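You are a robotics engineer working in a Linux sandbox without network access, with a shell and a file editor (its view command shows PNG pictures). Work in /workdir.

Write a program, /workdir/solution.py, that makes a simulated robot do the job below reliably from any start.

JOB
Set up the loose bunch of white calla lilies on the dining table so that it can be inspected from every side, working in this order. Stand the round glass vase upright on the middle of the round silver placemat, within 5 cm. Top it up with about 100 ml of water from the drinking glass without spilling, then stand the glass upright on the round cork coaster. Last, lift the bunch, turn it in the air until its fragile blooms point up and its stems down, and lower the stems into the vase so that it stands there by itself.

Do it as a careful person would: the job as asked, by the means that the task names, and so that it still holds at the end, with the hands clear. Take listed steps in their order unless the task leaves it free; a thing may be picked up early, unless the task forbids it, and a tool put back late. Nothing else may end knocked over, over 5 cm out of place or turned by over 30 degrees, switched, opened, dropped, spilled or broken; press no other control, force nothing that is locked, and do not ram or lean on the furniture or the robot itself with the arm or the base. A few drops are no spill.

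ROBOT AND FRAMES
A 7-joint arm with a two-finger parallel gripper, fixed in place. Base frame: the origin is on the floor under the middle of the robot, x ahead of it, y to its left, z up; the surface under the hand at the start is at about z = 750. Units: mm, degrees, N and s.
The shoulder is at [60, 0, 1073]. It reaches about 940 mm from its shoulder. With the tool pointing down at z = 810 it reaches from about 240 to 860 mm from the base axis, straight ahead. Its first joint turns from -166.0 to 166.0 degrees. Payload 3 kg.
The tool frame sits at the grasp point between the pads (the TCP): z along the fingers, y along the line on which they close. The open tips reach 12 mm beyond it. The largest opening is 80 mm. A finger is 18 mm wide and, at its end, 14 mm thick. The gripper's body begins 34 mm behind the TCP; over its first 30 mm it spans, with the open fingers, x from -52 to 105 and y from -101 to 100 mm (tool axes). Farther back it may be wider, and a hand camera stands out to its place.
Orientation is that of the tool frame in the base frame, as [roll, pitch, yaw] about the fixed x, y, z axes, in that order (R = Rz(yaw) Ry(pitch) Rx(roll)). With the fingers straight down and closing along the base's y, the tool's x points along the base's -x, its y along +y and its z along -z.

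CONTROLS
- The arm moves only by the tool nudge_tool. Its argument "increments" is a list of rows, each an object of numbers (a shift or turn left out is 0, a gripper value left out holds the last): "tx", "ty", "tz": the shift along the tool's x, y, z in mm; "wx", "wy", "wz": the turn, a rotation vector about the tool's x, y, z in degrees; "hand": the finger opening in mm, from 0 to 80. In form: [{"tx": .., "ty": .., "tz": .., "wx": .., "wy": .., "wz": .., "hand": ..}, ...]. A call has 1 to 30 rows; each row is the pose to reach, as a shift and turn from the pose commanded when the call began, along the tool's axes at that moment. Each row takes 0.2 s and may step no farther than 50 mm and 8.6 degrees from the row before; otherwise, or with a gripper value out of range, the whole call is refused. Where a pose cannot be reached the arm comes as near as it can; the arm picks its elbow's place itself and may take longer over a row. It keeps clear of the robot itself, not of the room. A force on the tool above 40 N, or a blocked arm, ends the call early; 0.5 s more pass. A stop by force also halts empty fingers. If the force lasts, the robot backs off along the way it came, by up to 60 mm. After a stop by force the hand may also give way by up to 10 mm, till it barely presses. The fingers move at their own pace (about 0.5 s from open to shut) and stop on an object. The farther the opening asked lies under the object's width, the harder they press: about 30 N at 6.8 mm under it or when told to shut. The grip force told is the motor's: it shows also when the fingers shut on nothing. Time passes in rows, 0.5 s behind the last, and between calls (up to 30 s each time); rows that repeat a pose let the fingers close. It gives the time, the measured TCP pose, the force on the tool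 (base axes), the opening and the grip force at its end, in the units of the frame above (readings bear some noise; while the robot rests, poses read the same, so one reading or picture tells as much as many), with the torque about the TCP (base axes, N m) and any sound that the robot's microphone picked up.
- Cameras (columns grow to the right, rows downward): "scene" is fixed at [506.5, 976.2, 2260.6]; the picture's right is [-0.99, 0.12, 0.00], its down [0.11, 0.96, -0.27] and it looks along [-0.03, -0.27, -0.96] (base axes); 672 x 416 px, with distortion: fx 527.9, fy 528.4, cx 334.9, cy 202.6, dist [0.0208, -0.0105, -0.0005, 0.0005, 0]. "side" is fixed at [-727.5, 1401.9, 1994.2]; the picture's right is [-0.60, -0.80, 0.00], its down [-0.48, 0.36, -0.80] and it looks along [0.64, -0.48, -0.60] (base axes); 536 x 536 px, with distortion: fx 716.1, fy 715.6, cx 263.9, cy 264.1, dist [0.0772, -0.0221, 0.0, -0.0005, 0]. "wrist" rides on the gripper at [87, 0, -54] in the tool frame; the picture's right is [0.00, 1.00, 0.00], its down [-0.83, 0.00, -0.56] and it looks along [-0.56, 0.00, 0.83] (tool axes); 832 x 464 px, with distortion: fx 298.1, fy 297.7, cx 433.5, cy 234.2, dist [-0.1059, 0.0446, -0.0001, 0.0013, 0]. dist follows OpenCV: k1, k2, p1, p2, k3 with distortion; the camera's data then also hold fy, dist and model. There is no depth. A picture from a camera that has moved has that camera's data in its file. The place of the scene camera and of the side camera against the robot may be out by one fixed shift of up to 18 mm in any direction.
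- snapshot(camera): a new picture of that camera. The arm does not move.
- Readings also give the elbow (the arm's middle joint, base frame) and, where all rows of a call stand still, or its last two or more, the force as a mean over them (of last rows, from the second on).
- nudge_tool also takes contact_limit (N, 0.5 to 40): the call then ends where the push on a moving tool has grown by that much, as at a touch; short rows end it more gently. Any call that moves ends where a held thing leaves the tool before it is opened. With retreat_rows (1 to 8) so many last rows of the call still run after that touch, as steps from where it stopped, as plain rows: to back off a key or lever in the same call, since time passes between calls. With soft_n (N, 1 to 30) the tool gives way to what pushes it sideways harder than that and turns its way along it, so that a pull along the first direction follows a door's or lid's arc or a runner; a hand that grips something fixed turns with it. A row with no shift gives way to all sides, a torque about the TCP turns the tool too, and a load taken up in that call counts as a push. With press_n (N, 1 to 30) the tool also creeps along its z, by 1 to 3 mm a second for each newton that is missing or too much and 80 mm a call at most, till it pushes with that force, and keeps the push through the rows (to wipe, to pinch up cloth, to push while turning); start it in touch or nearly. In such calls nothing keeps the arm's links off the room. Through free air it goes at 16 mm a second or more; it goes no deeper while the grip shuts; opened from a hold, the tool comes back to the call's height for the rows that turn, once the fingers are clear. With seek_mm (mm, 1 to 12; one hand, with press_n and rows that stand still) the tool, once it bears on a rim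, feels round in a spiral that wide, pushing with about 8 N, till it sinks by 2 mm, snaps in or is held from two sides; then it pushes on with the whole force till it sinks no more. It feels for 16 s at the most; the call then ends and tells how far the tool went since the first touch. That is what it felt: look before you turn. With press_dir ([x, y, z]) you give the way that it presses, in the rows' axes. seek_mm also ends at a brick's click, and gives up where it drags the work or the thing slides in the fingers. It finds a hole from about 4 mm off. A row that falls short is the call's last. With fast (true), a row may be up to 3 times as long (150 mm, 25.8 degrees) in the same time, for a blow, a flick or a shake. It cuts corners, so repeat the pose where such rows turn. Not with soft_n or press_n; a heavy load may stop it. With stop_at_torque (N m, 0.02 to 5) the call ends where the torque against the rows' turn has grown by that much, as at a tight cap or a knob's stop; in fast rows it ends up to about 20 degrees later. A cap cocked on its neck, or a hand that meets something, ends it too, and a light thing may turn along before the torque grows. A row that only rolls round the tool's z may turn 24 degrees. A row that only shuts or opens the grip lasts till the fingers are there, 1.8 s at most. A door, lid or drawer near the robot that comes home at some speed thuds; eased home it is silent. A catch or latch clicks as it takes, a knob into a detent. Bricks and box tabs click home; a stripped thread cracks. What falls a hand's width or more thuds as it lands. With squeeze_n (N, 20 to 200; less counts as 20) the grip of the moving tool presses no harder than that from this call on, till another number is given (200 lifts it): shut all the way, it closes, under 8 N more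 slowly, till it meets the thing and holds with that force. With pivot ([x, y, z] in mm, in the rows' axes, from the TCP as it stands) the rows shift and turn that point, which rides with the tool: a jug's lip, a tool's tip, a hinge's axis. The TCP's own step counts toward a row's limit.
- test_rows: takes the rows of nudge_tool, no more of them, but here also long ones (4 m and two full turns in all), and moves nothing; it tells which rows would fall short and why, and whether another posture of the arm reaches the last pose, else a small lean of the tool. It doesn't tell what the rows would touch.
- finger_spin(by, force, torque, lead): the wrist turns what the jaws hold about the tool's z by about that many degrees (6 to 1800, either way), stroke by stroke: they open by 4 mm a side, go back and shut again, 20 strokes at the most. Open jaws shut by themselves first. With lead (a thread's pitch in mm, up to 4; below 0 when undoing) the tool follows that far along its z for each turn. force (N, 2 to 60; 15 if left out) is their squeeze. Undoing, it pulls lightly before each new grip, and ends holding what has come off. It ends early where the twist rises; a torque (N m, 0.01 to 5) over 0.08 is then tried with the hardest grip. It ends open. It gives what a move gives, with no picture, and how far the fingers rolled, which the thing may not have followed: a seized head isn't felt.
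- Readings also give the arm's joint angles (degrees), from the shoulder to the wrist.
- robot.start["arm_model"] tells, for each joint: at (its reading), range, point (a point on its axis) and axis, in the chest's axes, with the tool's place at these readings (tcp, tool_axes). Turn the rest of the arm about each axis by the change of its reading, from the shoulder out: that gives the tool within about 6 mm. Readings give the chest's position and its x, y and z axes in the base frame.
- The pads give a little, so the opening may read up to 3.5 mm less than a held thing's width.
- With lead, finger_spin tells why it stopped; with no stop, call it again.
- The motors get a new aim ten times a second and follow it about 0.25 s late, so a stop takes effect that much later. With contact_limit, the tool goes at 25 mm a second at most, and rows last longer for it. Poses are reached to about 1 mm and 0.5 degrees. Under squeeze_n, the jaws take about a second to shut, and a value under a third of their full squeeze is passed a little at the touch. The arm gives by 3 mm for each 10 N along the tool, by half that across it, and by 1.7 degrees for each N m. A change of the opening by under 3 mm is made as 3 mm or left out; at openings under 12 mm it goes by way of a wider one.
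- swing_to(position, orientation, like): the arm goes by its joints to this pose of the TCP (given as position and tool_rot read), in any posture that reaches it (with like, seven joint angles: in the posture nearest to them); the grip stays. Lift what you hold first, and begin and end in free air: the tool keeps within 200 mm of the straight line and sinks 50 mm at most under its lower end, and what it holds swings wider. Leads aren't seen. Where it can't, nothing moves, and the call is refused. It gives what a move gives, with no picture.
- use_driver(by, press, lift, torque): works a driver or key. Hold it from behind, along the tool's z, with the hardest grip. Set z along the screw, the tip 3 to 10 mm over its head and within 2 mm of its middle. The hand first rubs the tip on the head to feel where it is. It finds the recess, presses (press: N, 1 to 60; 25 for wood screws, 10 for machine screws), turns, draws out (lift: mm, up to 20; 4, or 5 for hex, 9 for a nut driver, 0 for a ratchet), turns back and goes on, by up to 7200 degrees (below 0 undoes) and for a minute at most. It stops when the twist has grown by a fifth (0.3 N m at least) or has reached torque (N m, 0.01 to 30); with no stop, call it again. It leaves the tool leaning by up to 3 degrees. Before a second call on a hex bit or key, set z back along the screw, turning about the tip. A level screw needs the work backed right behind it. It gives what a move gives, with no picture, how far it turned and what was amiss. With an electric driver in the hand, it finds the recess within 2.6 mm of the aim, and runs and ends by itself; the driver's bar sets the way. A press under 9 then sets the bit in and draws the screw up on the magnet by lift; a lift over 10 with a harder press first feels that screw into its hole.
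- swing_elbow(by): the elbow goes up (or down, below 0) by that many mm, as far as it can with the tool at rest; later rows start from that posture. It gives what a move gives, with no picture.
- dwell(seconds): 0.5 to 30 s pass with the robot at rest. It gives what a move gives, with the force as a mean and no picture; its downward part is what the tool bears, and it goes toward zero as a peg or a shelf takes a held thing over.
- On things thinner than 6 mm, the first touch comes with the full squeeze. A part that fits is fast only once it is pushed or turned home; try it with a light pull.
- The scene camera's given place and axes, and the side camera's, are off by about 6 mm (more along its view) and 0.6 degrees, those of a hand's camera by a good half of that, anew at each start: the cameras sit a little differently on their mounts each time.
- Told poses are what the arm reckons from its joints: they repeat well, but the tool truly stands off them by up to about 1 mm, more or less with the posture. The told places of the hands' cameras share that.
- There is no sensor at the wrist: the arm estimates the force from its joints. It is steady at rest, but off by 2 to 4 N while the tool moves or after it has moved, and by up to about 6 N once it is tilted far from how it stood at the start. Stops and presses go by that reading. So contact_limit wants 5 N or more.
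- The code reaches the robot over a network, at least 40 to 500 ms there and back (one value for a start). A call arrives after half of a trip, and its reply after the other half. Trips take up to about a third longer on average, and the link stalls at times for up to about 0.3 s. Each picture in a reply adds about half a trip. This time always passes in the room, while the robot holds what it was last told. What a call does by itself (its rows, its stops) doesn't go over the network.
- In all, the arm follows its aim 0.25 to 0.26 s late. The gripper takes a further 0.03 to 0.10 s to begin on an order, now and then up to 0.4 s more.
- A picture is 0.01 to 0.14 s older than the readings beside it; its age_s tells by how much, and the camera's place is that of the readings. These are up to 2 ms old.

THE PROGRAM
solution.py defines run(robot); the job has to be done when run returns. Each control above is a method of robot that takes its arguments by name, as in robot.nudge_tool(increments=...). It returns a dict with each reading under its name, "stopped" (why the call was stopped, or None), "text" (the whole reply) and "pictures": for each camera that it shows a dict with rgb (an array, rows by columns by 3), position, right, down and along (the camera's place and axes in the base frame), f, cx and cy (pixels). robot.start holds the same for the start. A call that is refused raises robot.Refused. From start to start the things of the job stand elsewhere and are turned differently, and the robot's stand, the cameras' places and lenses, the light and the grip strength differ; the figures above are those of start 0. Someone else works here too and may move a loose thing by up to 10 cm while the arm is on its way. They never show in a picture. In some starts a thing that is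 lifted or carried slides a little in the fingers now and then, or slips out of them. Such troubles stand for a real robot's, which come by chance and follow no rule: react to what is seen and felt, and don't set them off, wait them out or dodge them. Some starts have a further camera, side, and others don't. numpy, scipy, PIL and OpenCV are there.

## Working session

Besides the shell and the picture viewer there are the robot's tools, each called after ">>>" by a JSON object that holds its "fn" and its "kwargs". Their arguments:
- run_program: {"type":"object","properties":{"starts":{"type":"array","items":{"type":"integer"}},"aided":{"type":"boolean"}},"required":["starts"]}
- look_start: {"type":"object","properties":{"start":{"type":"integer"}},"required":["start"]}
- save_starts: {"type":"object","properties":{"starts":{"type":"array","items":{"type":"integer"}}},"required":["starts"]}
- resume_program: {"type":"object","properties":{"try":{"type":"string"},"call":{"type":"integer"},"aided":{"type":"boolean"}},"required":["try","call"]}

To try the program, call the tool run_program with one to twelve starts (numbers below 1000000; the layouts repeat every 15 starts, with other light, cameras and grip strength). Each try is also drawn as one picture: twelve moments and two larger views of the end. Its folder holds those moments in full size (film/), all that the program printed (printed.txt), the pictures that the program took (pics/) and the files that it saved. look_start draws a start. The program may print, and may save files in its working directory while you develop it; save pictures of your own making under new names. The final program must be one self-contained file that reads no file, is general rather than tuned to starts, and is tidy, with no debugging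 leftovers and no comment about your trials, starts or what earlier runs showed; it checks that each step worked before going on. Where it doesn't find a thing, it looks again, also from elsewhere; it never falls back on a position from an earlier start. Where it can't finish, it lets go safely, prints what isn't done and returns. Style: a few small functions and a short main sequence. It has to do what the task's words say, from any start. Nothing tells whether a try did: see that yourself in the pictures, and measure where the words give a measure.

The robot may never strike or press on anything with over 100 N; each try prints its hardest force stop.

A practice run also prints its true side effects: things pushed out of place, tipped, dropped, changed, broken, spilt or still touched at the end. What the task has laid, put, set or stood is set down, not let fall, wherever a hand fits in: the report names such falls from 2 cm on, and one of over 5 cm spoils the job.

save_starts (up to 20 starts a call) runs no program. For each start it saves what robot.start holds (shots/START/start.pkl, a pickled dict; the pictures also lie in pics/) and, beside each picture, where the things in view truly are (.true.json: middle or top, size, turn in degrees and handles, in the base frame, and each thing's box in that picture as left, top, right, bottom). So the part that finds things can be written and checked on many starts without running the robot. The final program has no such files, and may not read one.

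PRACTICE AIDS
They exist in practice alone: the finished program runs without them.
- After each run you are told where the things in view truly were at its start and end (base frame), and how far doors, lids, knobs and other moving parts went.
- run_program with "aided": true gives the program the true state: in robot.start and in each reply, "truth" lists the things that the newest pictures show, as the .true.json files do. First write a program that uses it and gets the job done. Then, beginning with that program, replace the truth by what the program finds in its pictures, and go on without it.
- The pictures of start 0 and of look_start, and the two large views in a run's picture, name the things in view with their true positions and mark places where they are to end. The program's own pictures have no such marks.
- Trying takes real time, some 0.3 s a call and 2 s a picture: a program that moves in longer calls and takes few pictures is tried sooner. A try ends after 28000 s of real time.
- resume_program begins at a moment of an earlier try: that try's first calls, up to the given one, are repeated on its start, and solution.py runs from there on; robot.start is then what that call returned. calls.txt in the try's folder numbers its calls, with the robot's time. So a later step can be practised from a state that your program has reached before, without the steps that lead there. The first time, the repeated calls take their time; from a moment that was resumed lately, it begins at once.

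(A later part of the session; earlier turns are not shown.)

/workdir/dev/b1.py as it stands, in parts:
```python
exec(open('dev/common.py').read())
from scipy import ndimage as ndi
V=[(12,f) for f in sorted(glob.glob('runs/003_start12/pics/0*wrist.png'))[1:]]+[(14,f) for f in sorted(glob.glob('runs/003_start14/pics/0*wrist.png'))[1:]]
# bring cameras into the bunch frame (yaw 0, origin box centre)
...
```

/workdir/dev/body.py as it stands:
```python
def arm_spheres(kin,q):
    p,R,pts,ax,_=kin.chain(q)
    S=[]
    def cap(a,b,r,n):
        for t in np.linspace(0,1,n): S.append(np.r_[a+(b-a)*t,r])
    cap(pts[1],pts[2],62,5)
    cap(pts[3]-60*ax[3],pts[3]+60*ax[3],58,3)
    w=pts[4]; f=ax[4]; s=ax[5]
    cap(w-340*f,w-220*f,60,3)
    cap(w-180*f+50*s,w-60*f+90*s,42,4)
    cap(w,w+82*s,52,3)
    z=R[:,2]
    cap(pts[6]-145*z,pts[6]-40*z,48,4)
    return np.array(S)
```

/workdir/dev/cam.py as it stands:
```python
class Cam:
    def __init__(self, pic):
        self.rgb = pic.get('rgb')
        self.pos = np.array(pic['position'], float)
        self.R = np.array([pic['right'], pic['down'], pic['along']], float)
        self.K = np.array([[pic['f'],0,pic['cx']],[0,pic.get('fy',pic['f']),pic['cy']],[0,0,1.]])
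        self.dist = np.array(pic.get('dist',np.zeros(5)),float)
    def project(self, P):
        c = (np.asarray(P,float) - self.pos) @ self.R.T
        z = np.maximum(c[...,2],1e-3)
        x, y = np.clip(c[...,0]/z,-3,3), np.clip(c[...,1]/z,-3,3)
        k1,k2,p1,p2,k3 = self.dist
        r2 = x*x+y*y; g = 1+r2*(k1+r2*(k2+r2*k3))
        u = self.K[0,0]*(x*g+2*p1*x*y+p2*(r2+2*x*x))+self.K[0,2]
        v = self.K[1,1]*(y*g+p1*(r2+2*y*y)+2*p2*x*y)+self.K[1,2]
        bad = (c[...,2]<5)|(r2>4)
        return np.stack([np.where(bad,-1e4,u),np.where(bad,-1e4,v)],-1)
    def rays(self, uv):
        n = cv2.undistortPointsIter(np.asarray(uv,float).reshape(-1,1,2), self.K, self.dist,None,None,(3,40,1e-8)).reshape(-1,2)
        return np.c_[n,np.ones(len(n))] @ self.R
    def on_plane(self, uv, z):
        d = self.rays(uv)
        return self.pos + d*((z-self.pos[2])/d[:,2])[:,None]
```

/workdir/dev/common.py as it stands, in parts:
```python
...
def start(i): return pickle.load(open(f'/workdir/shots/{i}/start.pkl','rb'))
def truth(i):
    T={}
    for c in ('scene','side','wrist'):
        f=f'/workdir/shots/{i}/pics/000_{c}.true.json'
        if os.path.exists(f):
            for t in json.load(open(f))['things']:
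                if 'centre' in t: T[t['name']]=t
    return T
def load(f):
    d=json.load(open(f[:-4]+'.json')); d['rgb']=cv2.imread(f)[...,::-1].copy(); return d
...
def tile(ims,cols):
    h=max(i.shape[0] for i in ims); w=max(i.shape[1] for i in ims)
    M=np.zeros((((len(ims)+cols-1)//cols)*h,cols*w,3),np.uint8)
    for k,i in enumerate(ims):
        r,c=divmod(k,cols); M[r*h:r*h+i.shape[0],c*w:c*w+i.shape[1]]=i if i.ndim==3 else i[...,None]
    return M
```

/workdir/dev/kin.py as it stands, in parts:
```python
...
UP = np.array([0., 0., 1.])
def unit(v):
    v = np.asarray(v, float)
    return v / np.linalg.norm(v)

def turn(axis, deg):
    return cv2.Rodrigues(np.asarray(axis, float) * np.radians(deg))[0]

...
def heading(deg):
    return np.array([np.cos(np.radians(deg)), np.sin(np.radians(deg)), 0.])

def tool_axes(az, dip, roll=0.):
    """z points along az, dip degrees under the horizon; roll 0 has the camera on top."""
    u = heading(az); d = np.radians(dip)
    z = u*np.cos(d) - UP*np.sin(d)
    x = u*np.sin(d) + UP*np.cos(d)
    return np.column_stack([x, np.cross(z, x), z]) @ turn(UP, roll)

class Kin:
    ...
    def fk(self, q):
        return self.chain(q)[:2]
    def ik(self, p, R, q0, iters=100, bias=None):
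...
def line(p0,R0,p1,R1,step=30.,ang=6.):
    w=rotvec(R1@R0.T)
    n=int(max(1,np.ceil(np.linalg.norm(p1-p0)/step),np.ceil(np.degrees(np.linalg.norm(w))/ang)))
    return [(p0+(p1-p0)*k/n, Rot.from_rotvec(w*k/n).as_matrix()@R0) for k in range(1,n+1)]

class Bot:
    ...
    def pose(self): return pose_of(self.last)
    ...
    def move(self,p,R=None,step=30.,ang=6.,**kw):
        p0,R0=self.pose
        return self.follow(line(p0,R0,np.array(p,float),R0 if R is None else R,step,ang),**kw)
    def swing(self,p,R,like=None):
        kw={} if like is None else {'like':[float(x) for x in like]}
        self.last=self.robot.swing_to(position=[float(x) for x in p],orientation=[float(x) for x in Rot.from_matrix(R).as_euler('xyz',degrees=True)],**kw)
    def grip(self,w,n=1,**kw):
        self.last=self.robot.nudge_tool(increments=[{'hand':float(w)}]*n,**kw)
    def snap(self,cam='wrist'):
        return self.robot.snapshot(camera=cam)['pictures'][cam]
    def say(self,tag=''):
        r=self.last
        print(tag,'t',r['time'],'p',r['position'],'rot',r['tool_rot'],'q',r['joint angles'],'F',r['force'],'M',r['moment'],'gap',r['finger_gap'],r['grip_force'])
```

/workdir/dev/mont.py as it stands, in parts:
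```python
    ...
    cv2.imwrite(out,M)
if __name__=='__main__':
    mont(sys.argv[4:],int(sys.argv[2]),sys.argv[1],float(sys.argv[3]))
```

View /workdir/dev/m.png

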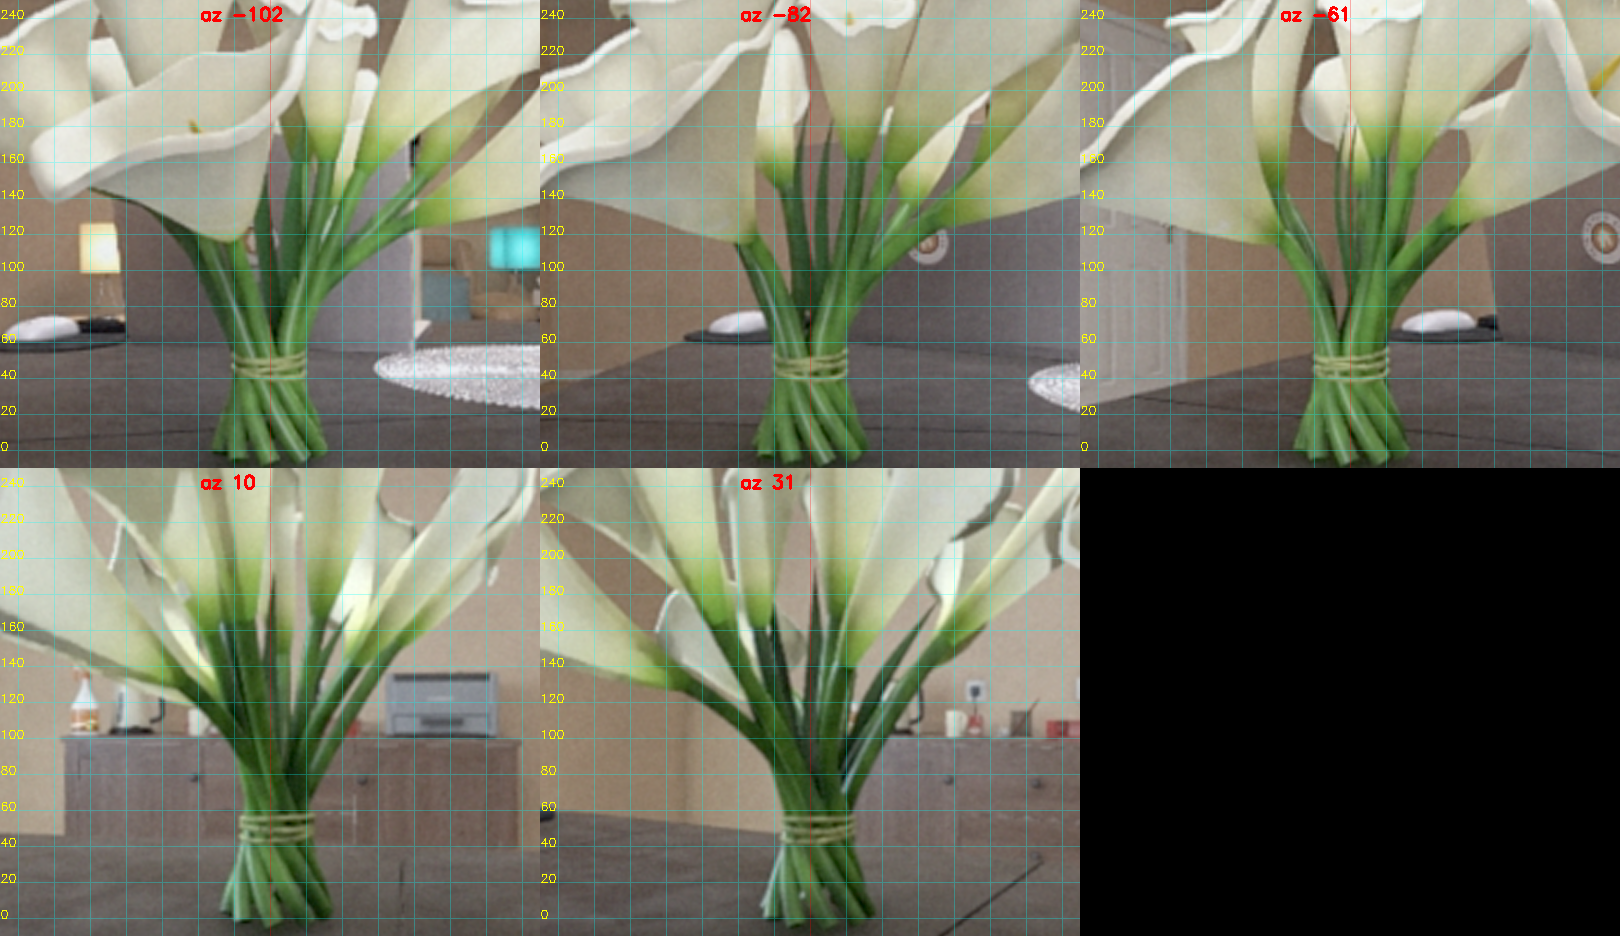

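```bash
cd /workdir; cat > dev/e3.py <<'E'
def hand_pts(p,R):
    P=[[x,y,z] for x in (-30,30) for y in (-100,-50,0,50,100) for z in (-34,-100)]+[[105,y,z] for y in(-25,25) for z in(-34,-75)]+[[-52,0,-34],[0,50,12],[0,-50,12]]
    return np.array(P)@R.T+p
def clear(kin,q,T):
    p,R=kin.fk(q)
    S=np.vstack([arm_spheres(kin,q),np.c_[hand_pts(p,R),np.zeros(27)]])
    d=(S[:,2]-S[:,3]-750).min()+5
    far=S[8:]
    d=min(d,(np.hypot(np.hypot(far[:,0]-60,far[:,1]),np.maximum(far[:,2]-1100,0))-far[:,3]-110).min())
    for n,t in T.items():
        if 'size' not in t or t['foot_top_z'][1]<770: continue
        c=np.array(t['centre']); top=t['foot_top_z'][1]
        loc=(S[:,:3]-c)@turn(UP,t.get('yaw',0)); e=np.array(t['size'][:2])/2
        if 'lily' in n:
            rr=np.hypot(*(loc[:,:2]/(e+15)).T); dr=(rr-1)*np.hypot(*loc[:,:2].T)/np.maximum(rr,1e-6)
        else: dr=np.hypot(*loc[:,:2].T)-e.max()
        dz=S[:,2]-top
        d=min(d,(np.hypot(np.maximum(dr,0),np.maximum(dz,0))-S[:,3]).min())
    return d
def cam_pose(eye,target,roll):
    v=unit(target-eye); az=np.degrees(np.arctan2(v[1],v[0])); dip=np.degrees(np.arcsin(-v[2]))
    Rc=tool_axes(az,dip,roll); R=Rc@turn([0,1,0],34+10)
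    return eye-R@[87,0,-54],R
def sim(kin,q,poses,T):
    m=1e9
    for p,R in poses:
        q1=kin.ik(p,R,q,30)
        if q1 is None or np.abs(q1-q).max()>35: return None,-1
        q=q1; m=min(m,clear(kin,q,T))
    return q,m
def view(b,eye,target,T,rng):
    C=[]
    for roll in (180,150,210,120,240,0):
        p,R=cam_pose(eye,target,roll); hi=np.r_[p[:2],max(1200,p[2])]
        if np.linalg.norm(p-[60,0,1073])>944: continue
        for k in range(5):
            az=np.degrees(np.arctan2(p[1],p[0]-60))
            q0=np.array([az,0,0,110,0,70,0])+rng.normal(size=7)*[30,20,30,10,50,30,70]
            q=b.kin.ik(p,R,np.clip(q0,b.kin.lo,b.kin.hi),50)
            if q is None or clear(b.kin,q,T)<22: continue
            q1,m=sim(b.kin,q,line(p,R,hi,R,70),T)
            if q1 is None or m<22: continue
            sc=min(m,60)+min(np.minimum(q-b.kin.lo,b.kin.hi-q).min(),25)-0.15*np.abs(q1-b.q).max()-0.2*abs(q[2])
            C.append((sc,q1,p,R,hi))
    for _,q,p,R,hi in sorted(C,key=lambda c:-c[0])[:3]:
        try: b.swing(hi,R,q)
        except b.robot.Refused as e:
            print('refused',np.round(b.q),np.round(q)); continue
        b.move(p,R,step=45); b.last=b.robot.dwell(seconds=0.5); b.snap()
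        b.move(hi,R,step=45)
        return True
def run(robot):
    b=Bot(robot); rng=np.random.default_rng(0)
    T={t['name']:t for t in robot.start['truth'] if 'centre' in t}
    c=np.array(T['calla lily bunch']['centre']); yaw=T['calla lily bunch']['yaw']
    lap=np.array(T['round placemat']['centre'])+turn(UP,yaw+90)@[290,250,0]
    T['laptop']={'centre':lap,'size':[420,420,230],'foot_top_z':[750,980]}
    b.move(np.r_[b.pose[0][:2],1220]); n=0
    a0=np.degrees(np.arctan2(-c[1],60-c[0]))
    for az in a0+np.arange(0,360,15):
        for h,d,th in ((815,330,880),(960,350,900),(1250,230,930)):
            if h>900 and (round(az-a0)+(15 if h>1000 else 0))%30: continue
            n+=bool(view(b,np.r_[c[:2],h]+d*heading(az),np.r_[c[:2],th],T,rng))
    print('views',n)
E
cat dev/kin.py dev/body.py dev/e3.py > solution.py
```

```text
(no output)
```

>>> {"fn": "run_program", "kwargs": {"starts": [12,5], "aided": true}}

```text
start 12: the program ran to its end; ended at 191 s after 133 calls; force stops 0; side effects: none; picture: runs/004_start12/film.png
truly, at the start (base frame, mm): glass vase middle [750.0, 160.0, 805.0], turned 0.0 degrees; round placemat middle [766.0, 466.0, 751.0], turned 0.0 degrees; drinking glass middle [944.0, -27.0, 805.0], turned 171.0 degrees; cork coaster middle [828.0, -59.0, 753.0], turned -165.0 degrees; calla lily bunch middle [408.0, 249.0, 903.0], turned 0.0 degrees; glass vase top [750.0, 160.0, 757.0], turned 0.0 degrees; microphone head middle [320.0, -350.0, 892.0], turned to 0.0 degrees (shut 0.0, open 60.0); clicker next button middle [330.0, -200.0, 768.0], slid to -0.0 (shut 0.0, open 2.0); clicker back button middle [306.0, -200.0, 768.0], slid to -0.0 (shut 0.0, open 2.0); USB stick middle [400.0, -200.0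, 754.0], turned 0.0 degrees; slide clicker middle [300.0, -200.0, 759.0], turned 0.0 degrees; notebook middle [570.0, -190.0, 756.0], turned -80.0 degrees; desk microphone middle [320.0, -350.0, 813.0], turned 0.0 degrees; microphone mute button middle [286.0, -370.0, 767.0], slid to -0.0 (shut 0.0, open 2.0)
truly, at the end (base frame, mm): glass vase middle [750.0, 160.0, 805.0], turned 0.0 degrees; round placemat middle [766.0, 466.0, 751.0], turned 0.0 degrees; drinking glass middle [944.0, -27.0, 805.0], turned 171.0 degrees; cork coaster middle [828.0, -59.0, 753.0], turned -165.0 degrees; calla lily bunch middle [408.0, 249.0, 903.0], turned 0.0 degrees; glass vase top [750.0, 160.0, 757.0], turned 0.0 degrees
truly, parts that move: microphone head turns from 0 (shut) to 60 (open) degrees: 0 at the start, 0 to 0 on the way, 0 at the end; clicker next button slides from 0 (shut) to 2 (open) mm: -0 at the start, -0 to -0 on the way, -0 at the end; clicker back button slides from 0 (shut) to 2 (open) mm: -0 at the start, -0 to -0 on the way, -0 at the end; microphone mute button slides from 0 (shut) to 2 (open) mm: -0 at the start, -0 to -0 on the way, -0 at the end; laptop lid turns from 0 (shut) to 105 (open) degrees: 101.5 at the start, 101.5 to 101.5 on the way, 101.5 at the end; f9 key slides from 0 (shut) to 2 (open) mm: -0 at the start, -0 to -0 on the way, -0 at the end; f10 key slides from 0 (shut) to 2 (open) mm: -0 at the start, -0 to -0 on the way, -0 at the end; f8 key slides from 0 (shut) to 2 (open) mm: -0 at the start, -0 to -0 on the way, -0 at the end
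refused [ 91.  19. -22.  76. -15. 125. 102.] [ -4. -47.  71. 118. -13.  89.  97.]
refused [ 91.  19. -22.  76. -15. 125. 102.] [ -6. -91.  65. 135.  23.  68.  87.]
views 26

start 5: the program ran to its end; ended at 107 s after 66 calls; force stops 0; side effects: none; picture: runs/004_start5/film.png
truly, at the start (base frame, mm): glass vase middle [500.0, -160.0, 805.0], turned 180.0 degrees; round placemat middle [484.0, -466.0, 751.0], turned 180.0 degrees; drinking glass middle [354.0, -152.0, 805.0], turned 58.0 degrees; cork coaster middle [341.0, 45.0, 753.0], turned 174.0 degrees; calla lily bunch middle [842.0, -249.0, 903.0], turned 180.0 degrees; glass vase top [500.0, -160.0, 757.0], turned 180.0 degrees
truly, at the end (base frame, mm): glass vase middle [500.0, -160.0, 805.0], turned 180.0 degrees; round placemat middle [484.0, -466.0, 751.0], turned 180.0 degrees; drinking glass middle [354.0, -152.0, 805.0], turned 58.0 degrees; cork coaster middle [341.0, 45.0, 753.0], turned 174.0 degrees; calla lily bunch middle [842.0, -249.0, 903.0], turned 180.0 degrees; glass vase top [500.0, -160.0, 757.0], turned 180.0 degrees
truly, parts that move: laptop lid turns from 0 (shut) to 105 (open) degrees: 101.5 at the start, 101.5 to 101.5 on the way, 101.5 at the end; escape key slides from 0 (shut) to 2 (open) mm: -0 at the start, -0 to -0 on the way, -0 at the end; dim key slides from 0 (shut) to 2 (open) mm: -0 at the start, -0 to -0 on the way, -0 at the end; grave key slides from 0 (shut) to 2 (open) mm: -0 at the start, -0 to -0 on the way, -0 at the end; bright key slides from 0 (shut) to 2 (open) mm: -0 at the start, -0 to -0 on the way, -0 at the end; 1 key slides from 0 (shut) to 2 (open) mm: -0 at the start, -0 to -0 on the way, -0 at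 the end; mute key slides from 0 (shut) to 2 (open) mm: -0 at the start, -0 to -0 on the way, -0 at the end; 2 key slides from 0 (shut) to 2 (open) mm: -0 at the start, -0 to -0 on the way, -0 at the end
views 13
```

```bash
cd /workdir; cat > dev/b2.py <<'E'
exec(open('dev/common.py').read())
from scipy import ndimage as ndi
V=[]
for d,i in (('003_start12',12),('003_start14',14),('004_start12',12),('004_start5',5)):
    V+=[(i,f) for f in sorted(glob.glob(f'runs/{d}/pics/0*wrist.png')+glob.glob(f'runs/{d}/pics/1*wrist.png'))[1:]]
cams=[]
for i,f in V:
    t=truth(i)['calla lily bunch']; c=np.r_[t['centre'][:2],0]; Q=turn(UP,-t['yaw'])
    cam=Cam(load(f)); cam.pos=Q@(cam.pos-c)-[13,-1,750]; cam.R=cam.R@Q.T; cam.start=i; cams.append(cam)
def seg(cam):
    a=cv2.GaussianBlur(cam.rgb.astype(np.float32),(0,0),0.7); r,g,b=a[...,0],a[...,1],a[...,2]
    green=(g>1.08*r+1)&(g>1.2*b+2)
    cream=(g>0.915*r)&(g>b*1.01)&(g>60)&(g<1.1*r)|((a.min(-1)>215))|((g>0.7*r)&(b<0.45*g)&(g>90))
    return green,cream
if __name__=='__main__':
    ims=[]
    for k,cam in enumerate(cams):
        g,c=seg(cam); im=cam.rgb[...,::-1].copy(); im[~(g|c)]=im[~(g|c)]*0.5+np.array([100,0,40])
        cv2.putText(im,'%d az%d h%d'%(k,np.degrees(np.arctan2(cam.pos[1],cam.pos[0])),cam.pos[2]),(200,40),0,1.2,(0,255,255),2)
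        ims.append(cv2.resize(im[:,170:690],None,fx=0.45,fy=0.45,interpolation=cv2.INTER_AREA))
    cv2.imwrite('dev/m.png',tile(ims,7))
E
python3 dev/b2.py
```

```text
(no output)
```

View /workdir/dev/m.png

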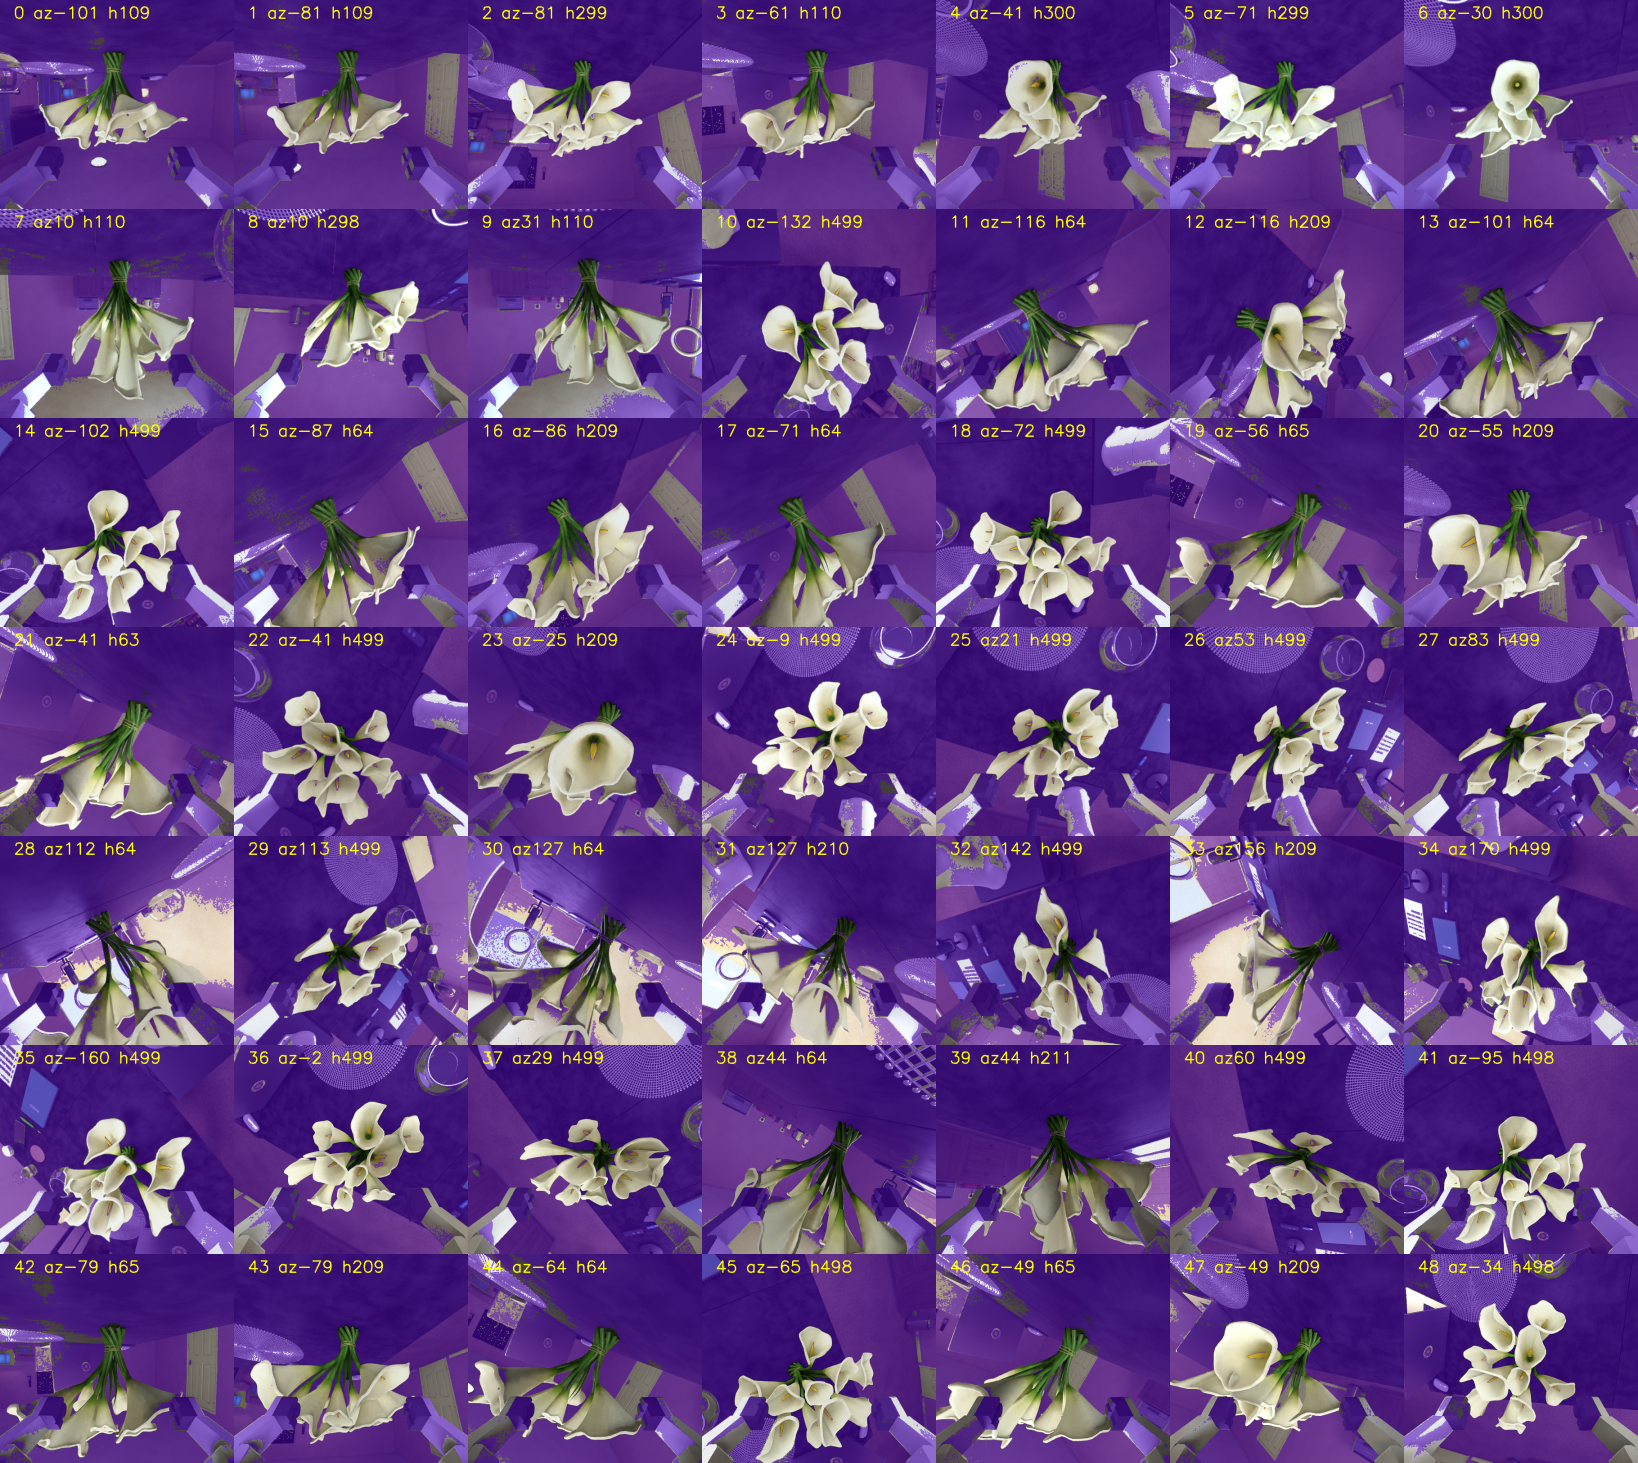

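```bash
cd /workdir; cat > dev/b3.py <<'E'
__name__='x'
exec(open('dev/b2.py').read())
fm=np.zeros((464,832),np.uint8)
cv2.fillPoly(fm,[np.array([[110,464],[255,305],[330,305],[330,400],[260,464]]),np.array([[530,305],[605,305],[750,464],[600,464],[530,400]])],1)
S=2.5
gx=np.arange(-250,250,S); gy=np.arange(-200,200,S); gz=np.arange(0,325,S)
masks=[]
for k,cam in enumerate(cams):
    g,c=seg(cam); m=(g|c)
    if k in (28,30,31,33,38,39): m|=cam.rgb.max(-1)<35
    m=cv2.morphologyEx(m.astype(np.uint8),cv2.MORPH_CLOSE,np.ones((3,3)))
    masks.append((cv2.GaussianBlur(np.maximum(m,fm).astype(np.float32),(0,0),0.7),g.astype(np.float32)))
P=np.stack(np.meshgrid(gx,gy,gz,indexing='ij'),-1).reshape(-1,3).astype(np.float32)
miss=np.zeros(len(P),np.float32); alive=np.arange(len(P))
def samp(m,uv,b): return ndi.map_coordinates(m,[uv[:,1],uv[:,0]],order=1,cval=b)
for cam,(m,g) in zip(cams,masks):
    miss[alive]+=1-samp(m,cam.project(P[alive]),1.)
    alive=alive[miss[alive]<12]
print(len(alive))
# per-start camera correction against the core
core=P[miss<3.0]
from scipy.optimize import minimize
for it in range(2):
  for cam,(m,g) in zip(cams,masks):
    mm=cv2.GaussianBlur(m,(0,0),1.0); uv=cam.project(core[::7])
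    best=max(((samp(mm,uv+[a,b],1.).mean()-2e-5*(a*a+b*b),a,b) for a in np.arange(-2,2.1,1) for b in np.arange(-2,2.1,1)))
    cam.K[0,2]+=best[1]*0.7; cam.K[1,2]+=best[2]*0.7
  miss[alive]=0
  for cam,(m,g) in zip(cams,masks): miss[alive]+=1-samp(m,cam.project(P[alive]),1.)
  core=P[miss<3.0]; print(len(core))
gr=np.zeros(len(P),np.float32)
for cam,(m,g) in zip(cams,masks):
    if cam.pos[2]<150: gr[alive]+=samp(g,cam.project(P[alive]),0.)/sum(c.pos[2]<150 for c in cams)
sh=(len(gx),len(gy),len(gz))
occ=(miss<4.0).reshape(sh); lab,n=ndi.label(occ,np.ones((3,3,3))); sz=np.bincount(lab.ravel()); sz[0]=0; occ=sz[lab]>100
np.savez_compressed('dev/bunch.npz',occ=occ,gr=gr.reshape(sh),gx=gx,gy=gy,gz=gz)
I=np.argwhere(occ); print(I.min(0)*S+[gx[0],gy[0],0],I.max(0)*S+[gx[0],gy[0],0],I.mean(0)*S+[gx[0],gy[0],0])
E
python3 dev/b3.py; cat > dev/b4.py <<'E'
exec(open('dev/common.py').read())
d=np.load('dev/bunch.npz'); occ,gr,gx,gy,gz=[d[k] for k in ('occ','gr','gx','gy','gz')]
def sl(z,w,s):
    k=int(z/2.5); im=np.zeros(occ.shape[:2]+(3,),np.uint8)+40
    im[occ[:,:,k]]=(230,230,230); im[occ[:,:,k]&(gr[:,:,k]>0.5)]=(0,200,0)
    im=im.transpose(1,0,2); n=int(2*w*s)
    M=np.array([[2.5*s,0,(gx[0]+w)*s],[0,-2.5*s,(w-gy[0])*s]])
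    im=cv2.warpAffine(im,M,(n,n),flags=cv2.INTER_LINEAR)
    for r in range(50,w+1,50): cv2.circle(im,(n//2,n//2),int(r*s),(200,120,0),1)
    cv2.line(im,(0,n//2),(n,n//2),(200,120,0));cv2.line(im,(n//2,0),(n//2,n),(200,120,0))
    cv2.putText(im,str(z),(4,20),0,0.7,(0,255,255),2); return im
cv2.imwrite('dev/m.png',tile([sl(z,100,1.6) for z in (10,50,65,80,90,100,110,120,130,140)]+[sl(z,230,160/230) for z in (150,160,170,180,195,210,225,240,260,280)],5))
E
python3 dev/b4.py
```

```text
544258
164787
166492
[-220. -145.    0.] [195.  152.5 307.5] [ 19.68899983   0.86249394 188.93293017]
```

View /workdir/dev/m.png

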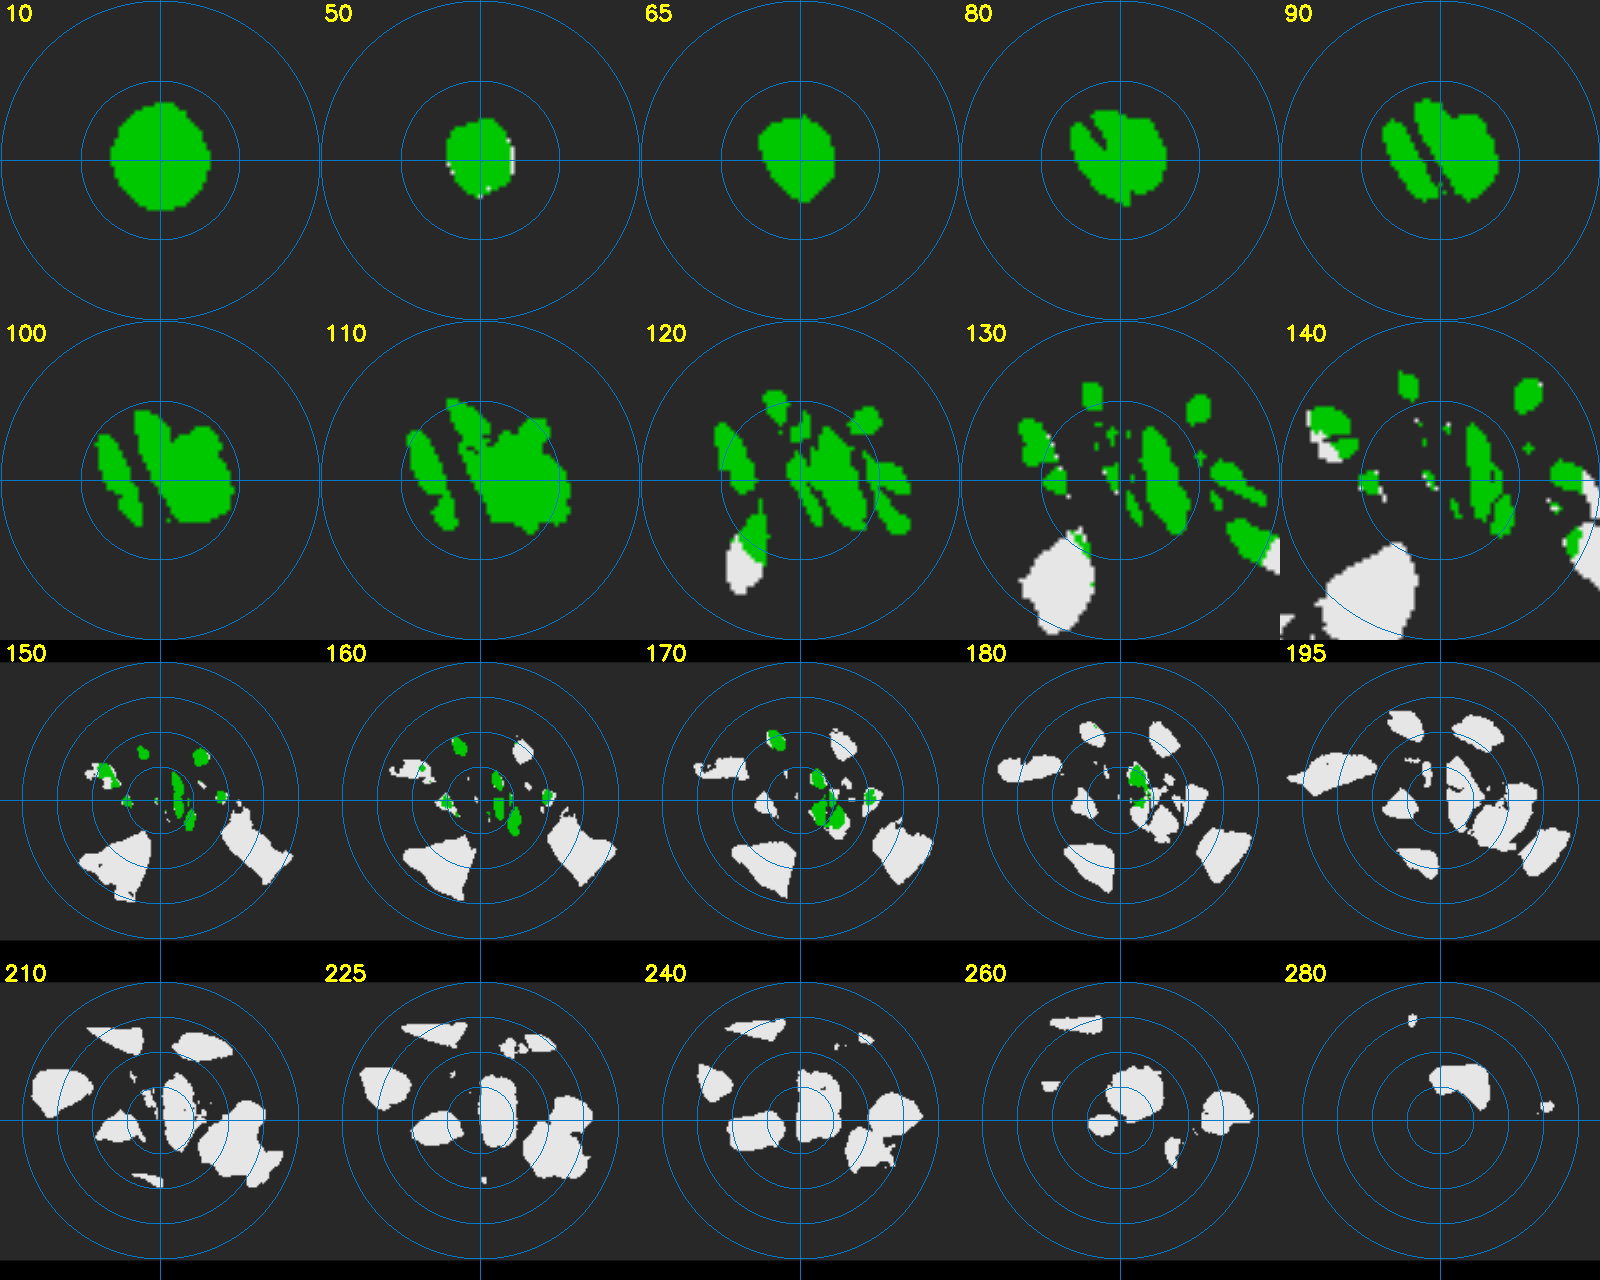

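```bash
cd /workdir; cat > dev/e4.py <<'E'
def run(robot):
    b=Bot(robot); rng=np.random.default_rng(0)
    pic=robot.start['pictures']['scene']; c=np.array(pic['position']); v=np.array(pic['along'])
    p=c+v*480
    u=np.r_[p[:2]-[60,0],0]; u=unit(u-v*(u@v))
    b.move(np.r_[b.pose[0][:2],1300])
    tg=p+u*60
    x=-v; R0=np.column_stack([x,np.cross(u,x),u])
    first=True
    for roll in (180,90,0):
        R=R0@turn(UP,roll)
        if first: b.move(tg,R); first=False
        else: b.move(tg,R,ang=8)
        b.last=robot.dwell(seconds=0.5); b.say(roll); b.snap('scene')
        np.save('pose%d.npy'%roll,np.r_[b.pose[0],b.pose[1].ravel()])
    for w in (40,0,80):
        b.grip(w); b.say(w); b.snap('scene'); b.snap()
E
cat dev/kin.py dev/e4.py > solution.py
```

```text
(no output)
```

>>> {"fn": "run_program", "kwargs": {"starts": [8]}}

```text
start 8: the program ran to its end; ended at 25 s after 19 calls; force stops 0; side effects: none; picture: runs/005_start8/film.png
truly, at the start (base frame, mm): glass vase middle [260.0, 500.0, 805.0], turned -90.0 degrees; round placemat middle [566.0, 484.0, 751.0], turned -90.0 degrees; drinking glass middle [254.0, 293.0, 805.0], turned -105.0 degrees; cork coaster middle [79.0, 346.0, 753.0], turned 18.0 degrees; calla lily bunch middle [349.0, 842.0, 903.0], turned -90.0 degrees; glass vase top [260.0, 500.0, 757.0], turned -90.0 degrees; dial middle [-90.0, 310.0, 798.0], turned to 0.0 degrees (shut 0.0, open 355.0); kitchen timer middle [-90.0, 310.0, 767.0], turned 180.0 degrees
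truly, at the end (base frame, mm): glass vase middle [260.0, 500.0, 805.0], turned -90.0 degrees; round placemat middle [566.0, 484.0, 751.0], turned -90.0 degrees; drinking glass middle [254.0, 293.0, 805.0], turned -105.0 degrees; cork coaster middle [79.0, 346.0, 753.0], turned 18.0 degrees; calla lily bunch middle [349.0, 842.0, 903.0], turned -90.0 degrees
truly, parts that move: dial turns from 0 (shut) to 355 (open) degrees: 0 at the start, 0 to 0 on the way, 0 at the end
180 t 7.8 p [475.6, 685.7, 1485.7] rot [107.6, 84.2, 166.6] q [52.8, 25.0, 7.1, 65.4, -10.8, 1.5, 13.3] F [-0.7, 0.3, -1.3] M [0.16, -0.19, -0.42] gap 80.0 0.1
90 t 12.8 p [474.8, 685.3, 1486.1] rot [-91.9, 5.7, -31.4] q [38.9, 27.3, 24.9, 62.7, -38.9, 4.6, -56.5] F [-0.5, -0.9, 1.3] M [0.07, -0.03, -0.37] gap 80.0 0.1
0 t 17.7 p [474.4, 685.1, 1485.2] rot [-107.7, -84.1, -13.6] q [29.2, 31.1, 41.0, 60.3, -57.7, 8.5, -136.7] F [-1.0, 0.4, 0.4] M [0.06, 0.0, -0.42] gap 80.0 0.1
40 t 19.4 p [474.4, 685.1, 1485.2] rot [-107.7, -84.1, -13.6] q [29.2, 31.1, 41.0, 60.3, -57.7, 8.5, -136.7] F [-0.8, 0.2, 0.4] M [0.1, 0.0, -0.38] gap 40.0 0.0
0 t 22.0 p [474.4, 685.1, 1485.2] rot [-107.7, -84.1, -13.5] q [29.2, 31.1, 41.0, 60.3, -57.7, 8.5, -136.7] F [-0.6, 0.5, 0.6] M [0.07, -0.02, -0.41] gap 0.0 30.9
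80 t 24.3 p [474.4, 685.1, 1485.2] rot [-107.7, -84.1, -13.6] q [29.2, 31.1, 41.0, 60.3, -57.7, 8.5, -136.7] F [-1.1, 0.4, 0.5] M [0.09, -0.02, -0.44] gap 79.7 0.0
```

```bash
cd /workdir; ls runs/005_start8/pics | grep png | tr '\n' ' '; ls runs/005_start8; cat > dev/h1.py <<'E'
exec(open('dev/common.py').read())
F=sorted(glob.glob('runs/005_start8/pics/*scene.png'))[1:]
P=[([475.6, 685.7, 1485.7],[107.6, 84.2, 166.6]),([474.8, 685.3, 1486.1],[-91.9, 5.7, -31.4]),([474.4, 685.1, 1485.2],[-107.7, -84.1, -13.6]),([474.4, 685.1, 1485.2],[-107.7, -84.1, -13.6])]
ims=[]
for f,(p,e),a in zip([F[0],F[1],F[2],F[4]],P,(1,0,1,1)):
    cam=Cam(load(f)); R=Rot.from_euler('xyz',e,degrees=True).as_matrix(); s=2.4
    print(R.T@(cam.pos-p))
    zs=np.arange(-280,40,1/s); ys=np.arange(-125,125,1/s)
    X=np.array(p)+zs[None,:,None]*R[:,2]+ys[:,None,None]*R[:,a]
    uv=cam.project(X).astype(np.float32); im=cv2.remap(cam.rgb[...,::-1],uv[...,0],uv[...,1],cv2.INTER_CUBIC); g=im.copy()
    for z in range(-280,40,20): cv2.line(g,(int((z+280)*s),0),(int((z+280)*s),999),(0,0,255) if z==0 else (255,200,0)); cv2.putText(g,str(z),(int((z+280)*s),12),0,0.35,(0,255,255));cv2.putText(im,str(z),(int((z+280)*s),12),0,0.35,(0,255,255))
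    for y in range(-120,125,20): cv2.line(g,(0,int((y+125)*s)),(999,int((y+125)*s)),(0,0,255) if y==0 else (255,200,0)); cv2.putText(g,str(y),(0,int((y+125)*s)),0,0.35,(0,255,255)); cv2.putText(im,str(y),(0,int((y+125)*s)),0,0.35,(0,255,255))
    ims.append(cv2.addWeighted(im,0.65,g,0.35,0))
cv2.imwrite('dev/m.png',tile(ims,2))
E
python3 dev/h1.py
```

```text
000_scene.png 000_side.png 000_wrist.png 005_scene.png 008_scene.png 011_scene.png 013_scene.png 014_wrist.png 016_scene.png 017_wrist.png 019_scene.png 020_wrist.png calls.txt
film
film.png
pics
pose0.npy
pose180.npy
pose90.npy
printed.txt
solution.py
[-4.80004421e+02  1.98841698e-01 -6.00106355e+01]
[  -0.8889761  -479.56023644  -60.16667972]
[ 4.80594915e+02 -7.60706788e-02 -5.89855246e+01]
[ 4.80594915e+02 -7.60706788e-02 -5.89855246e+01]
```

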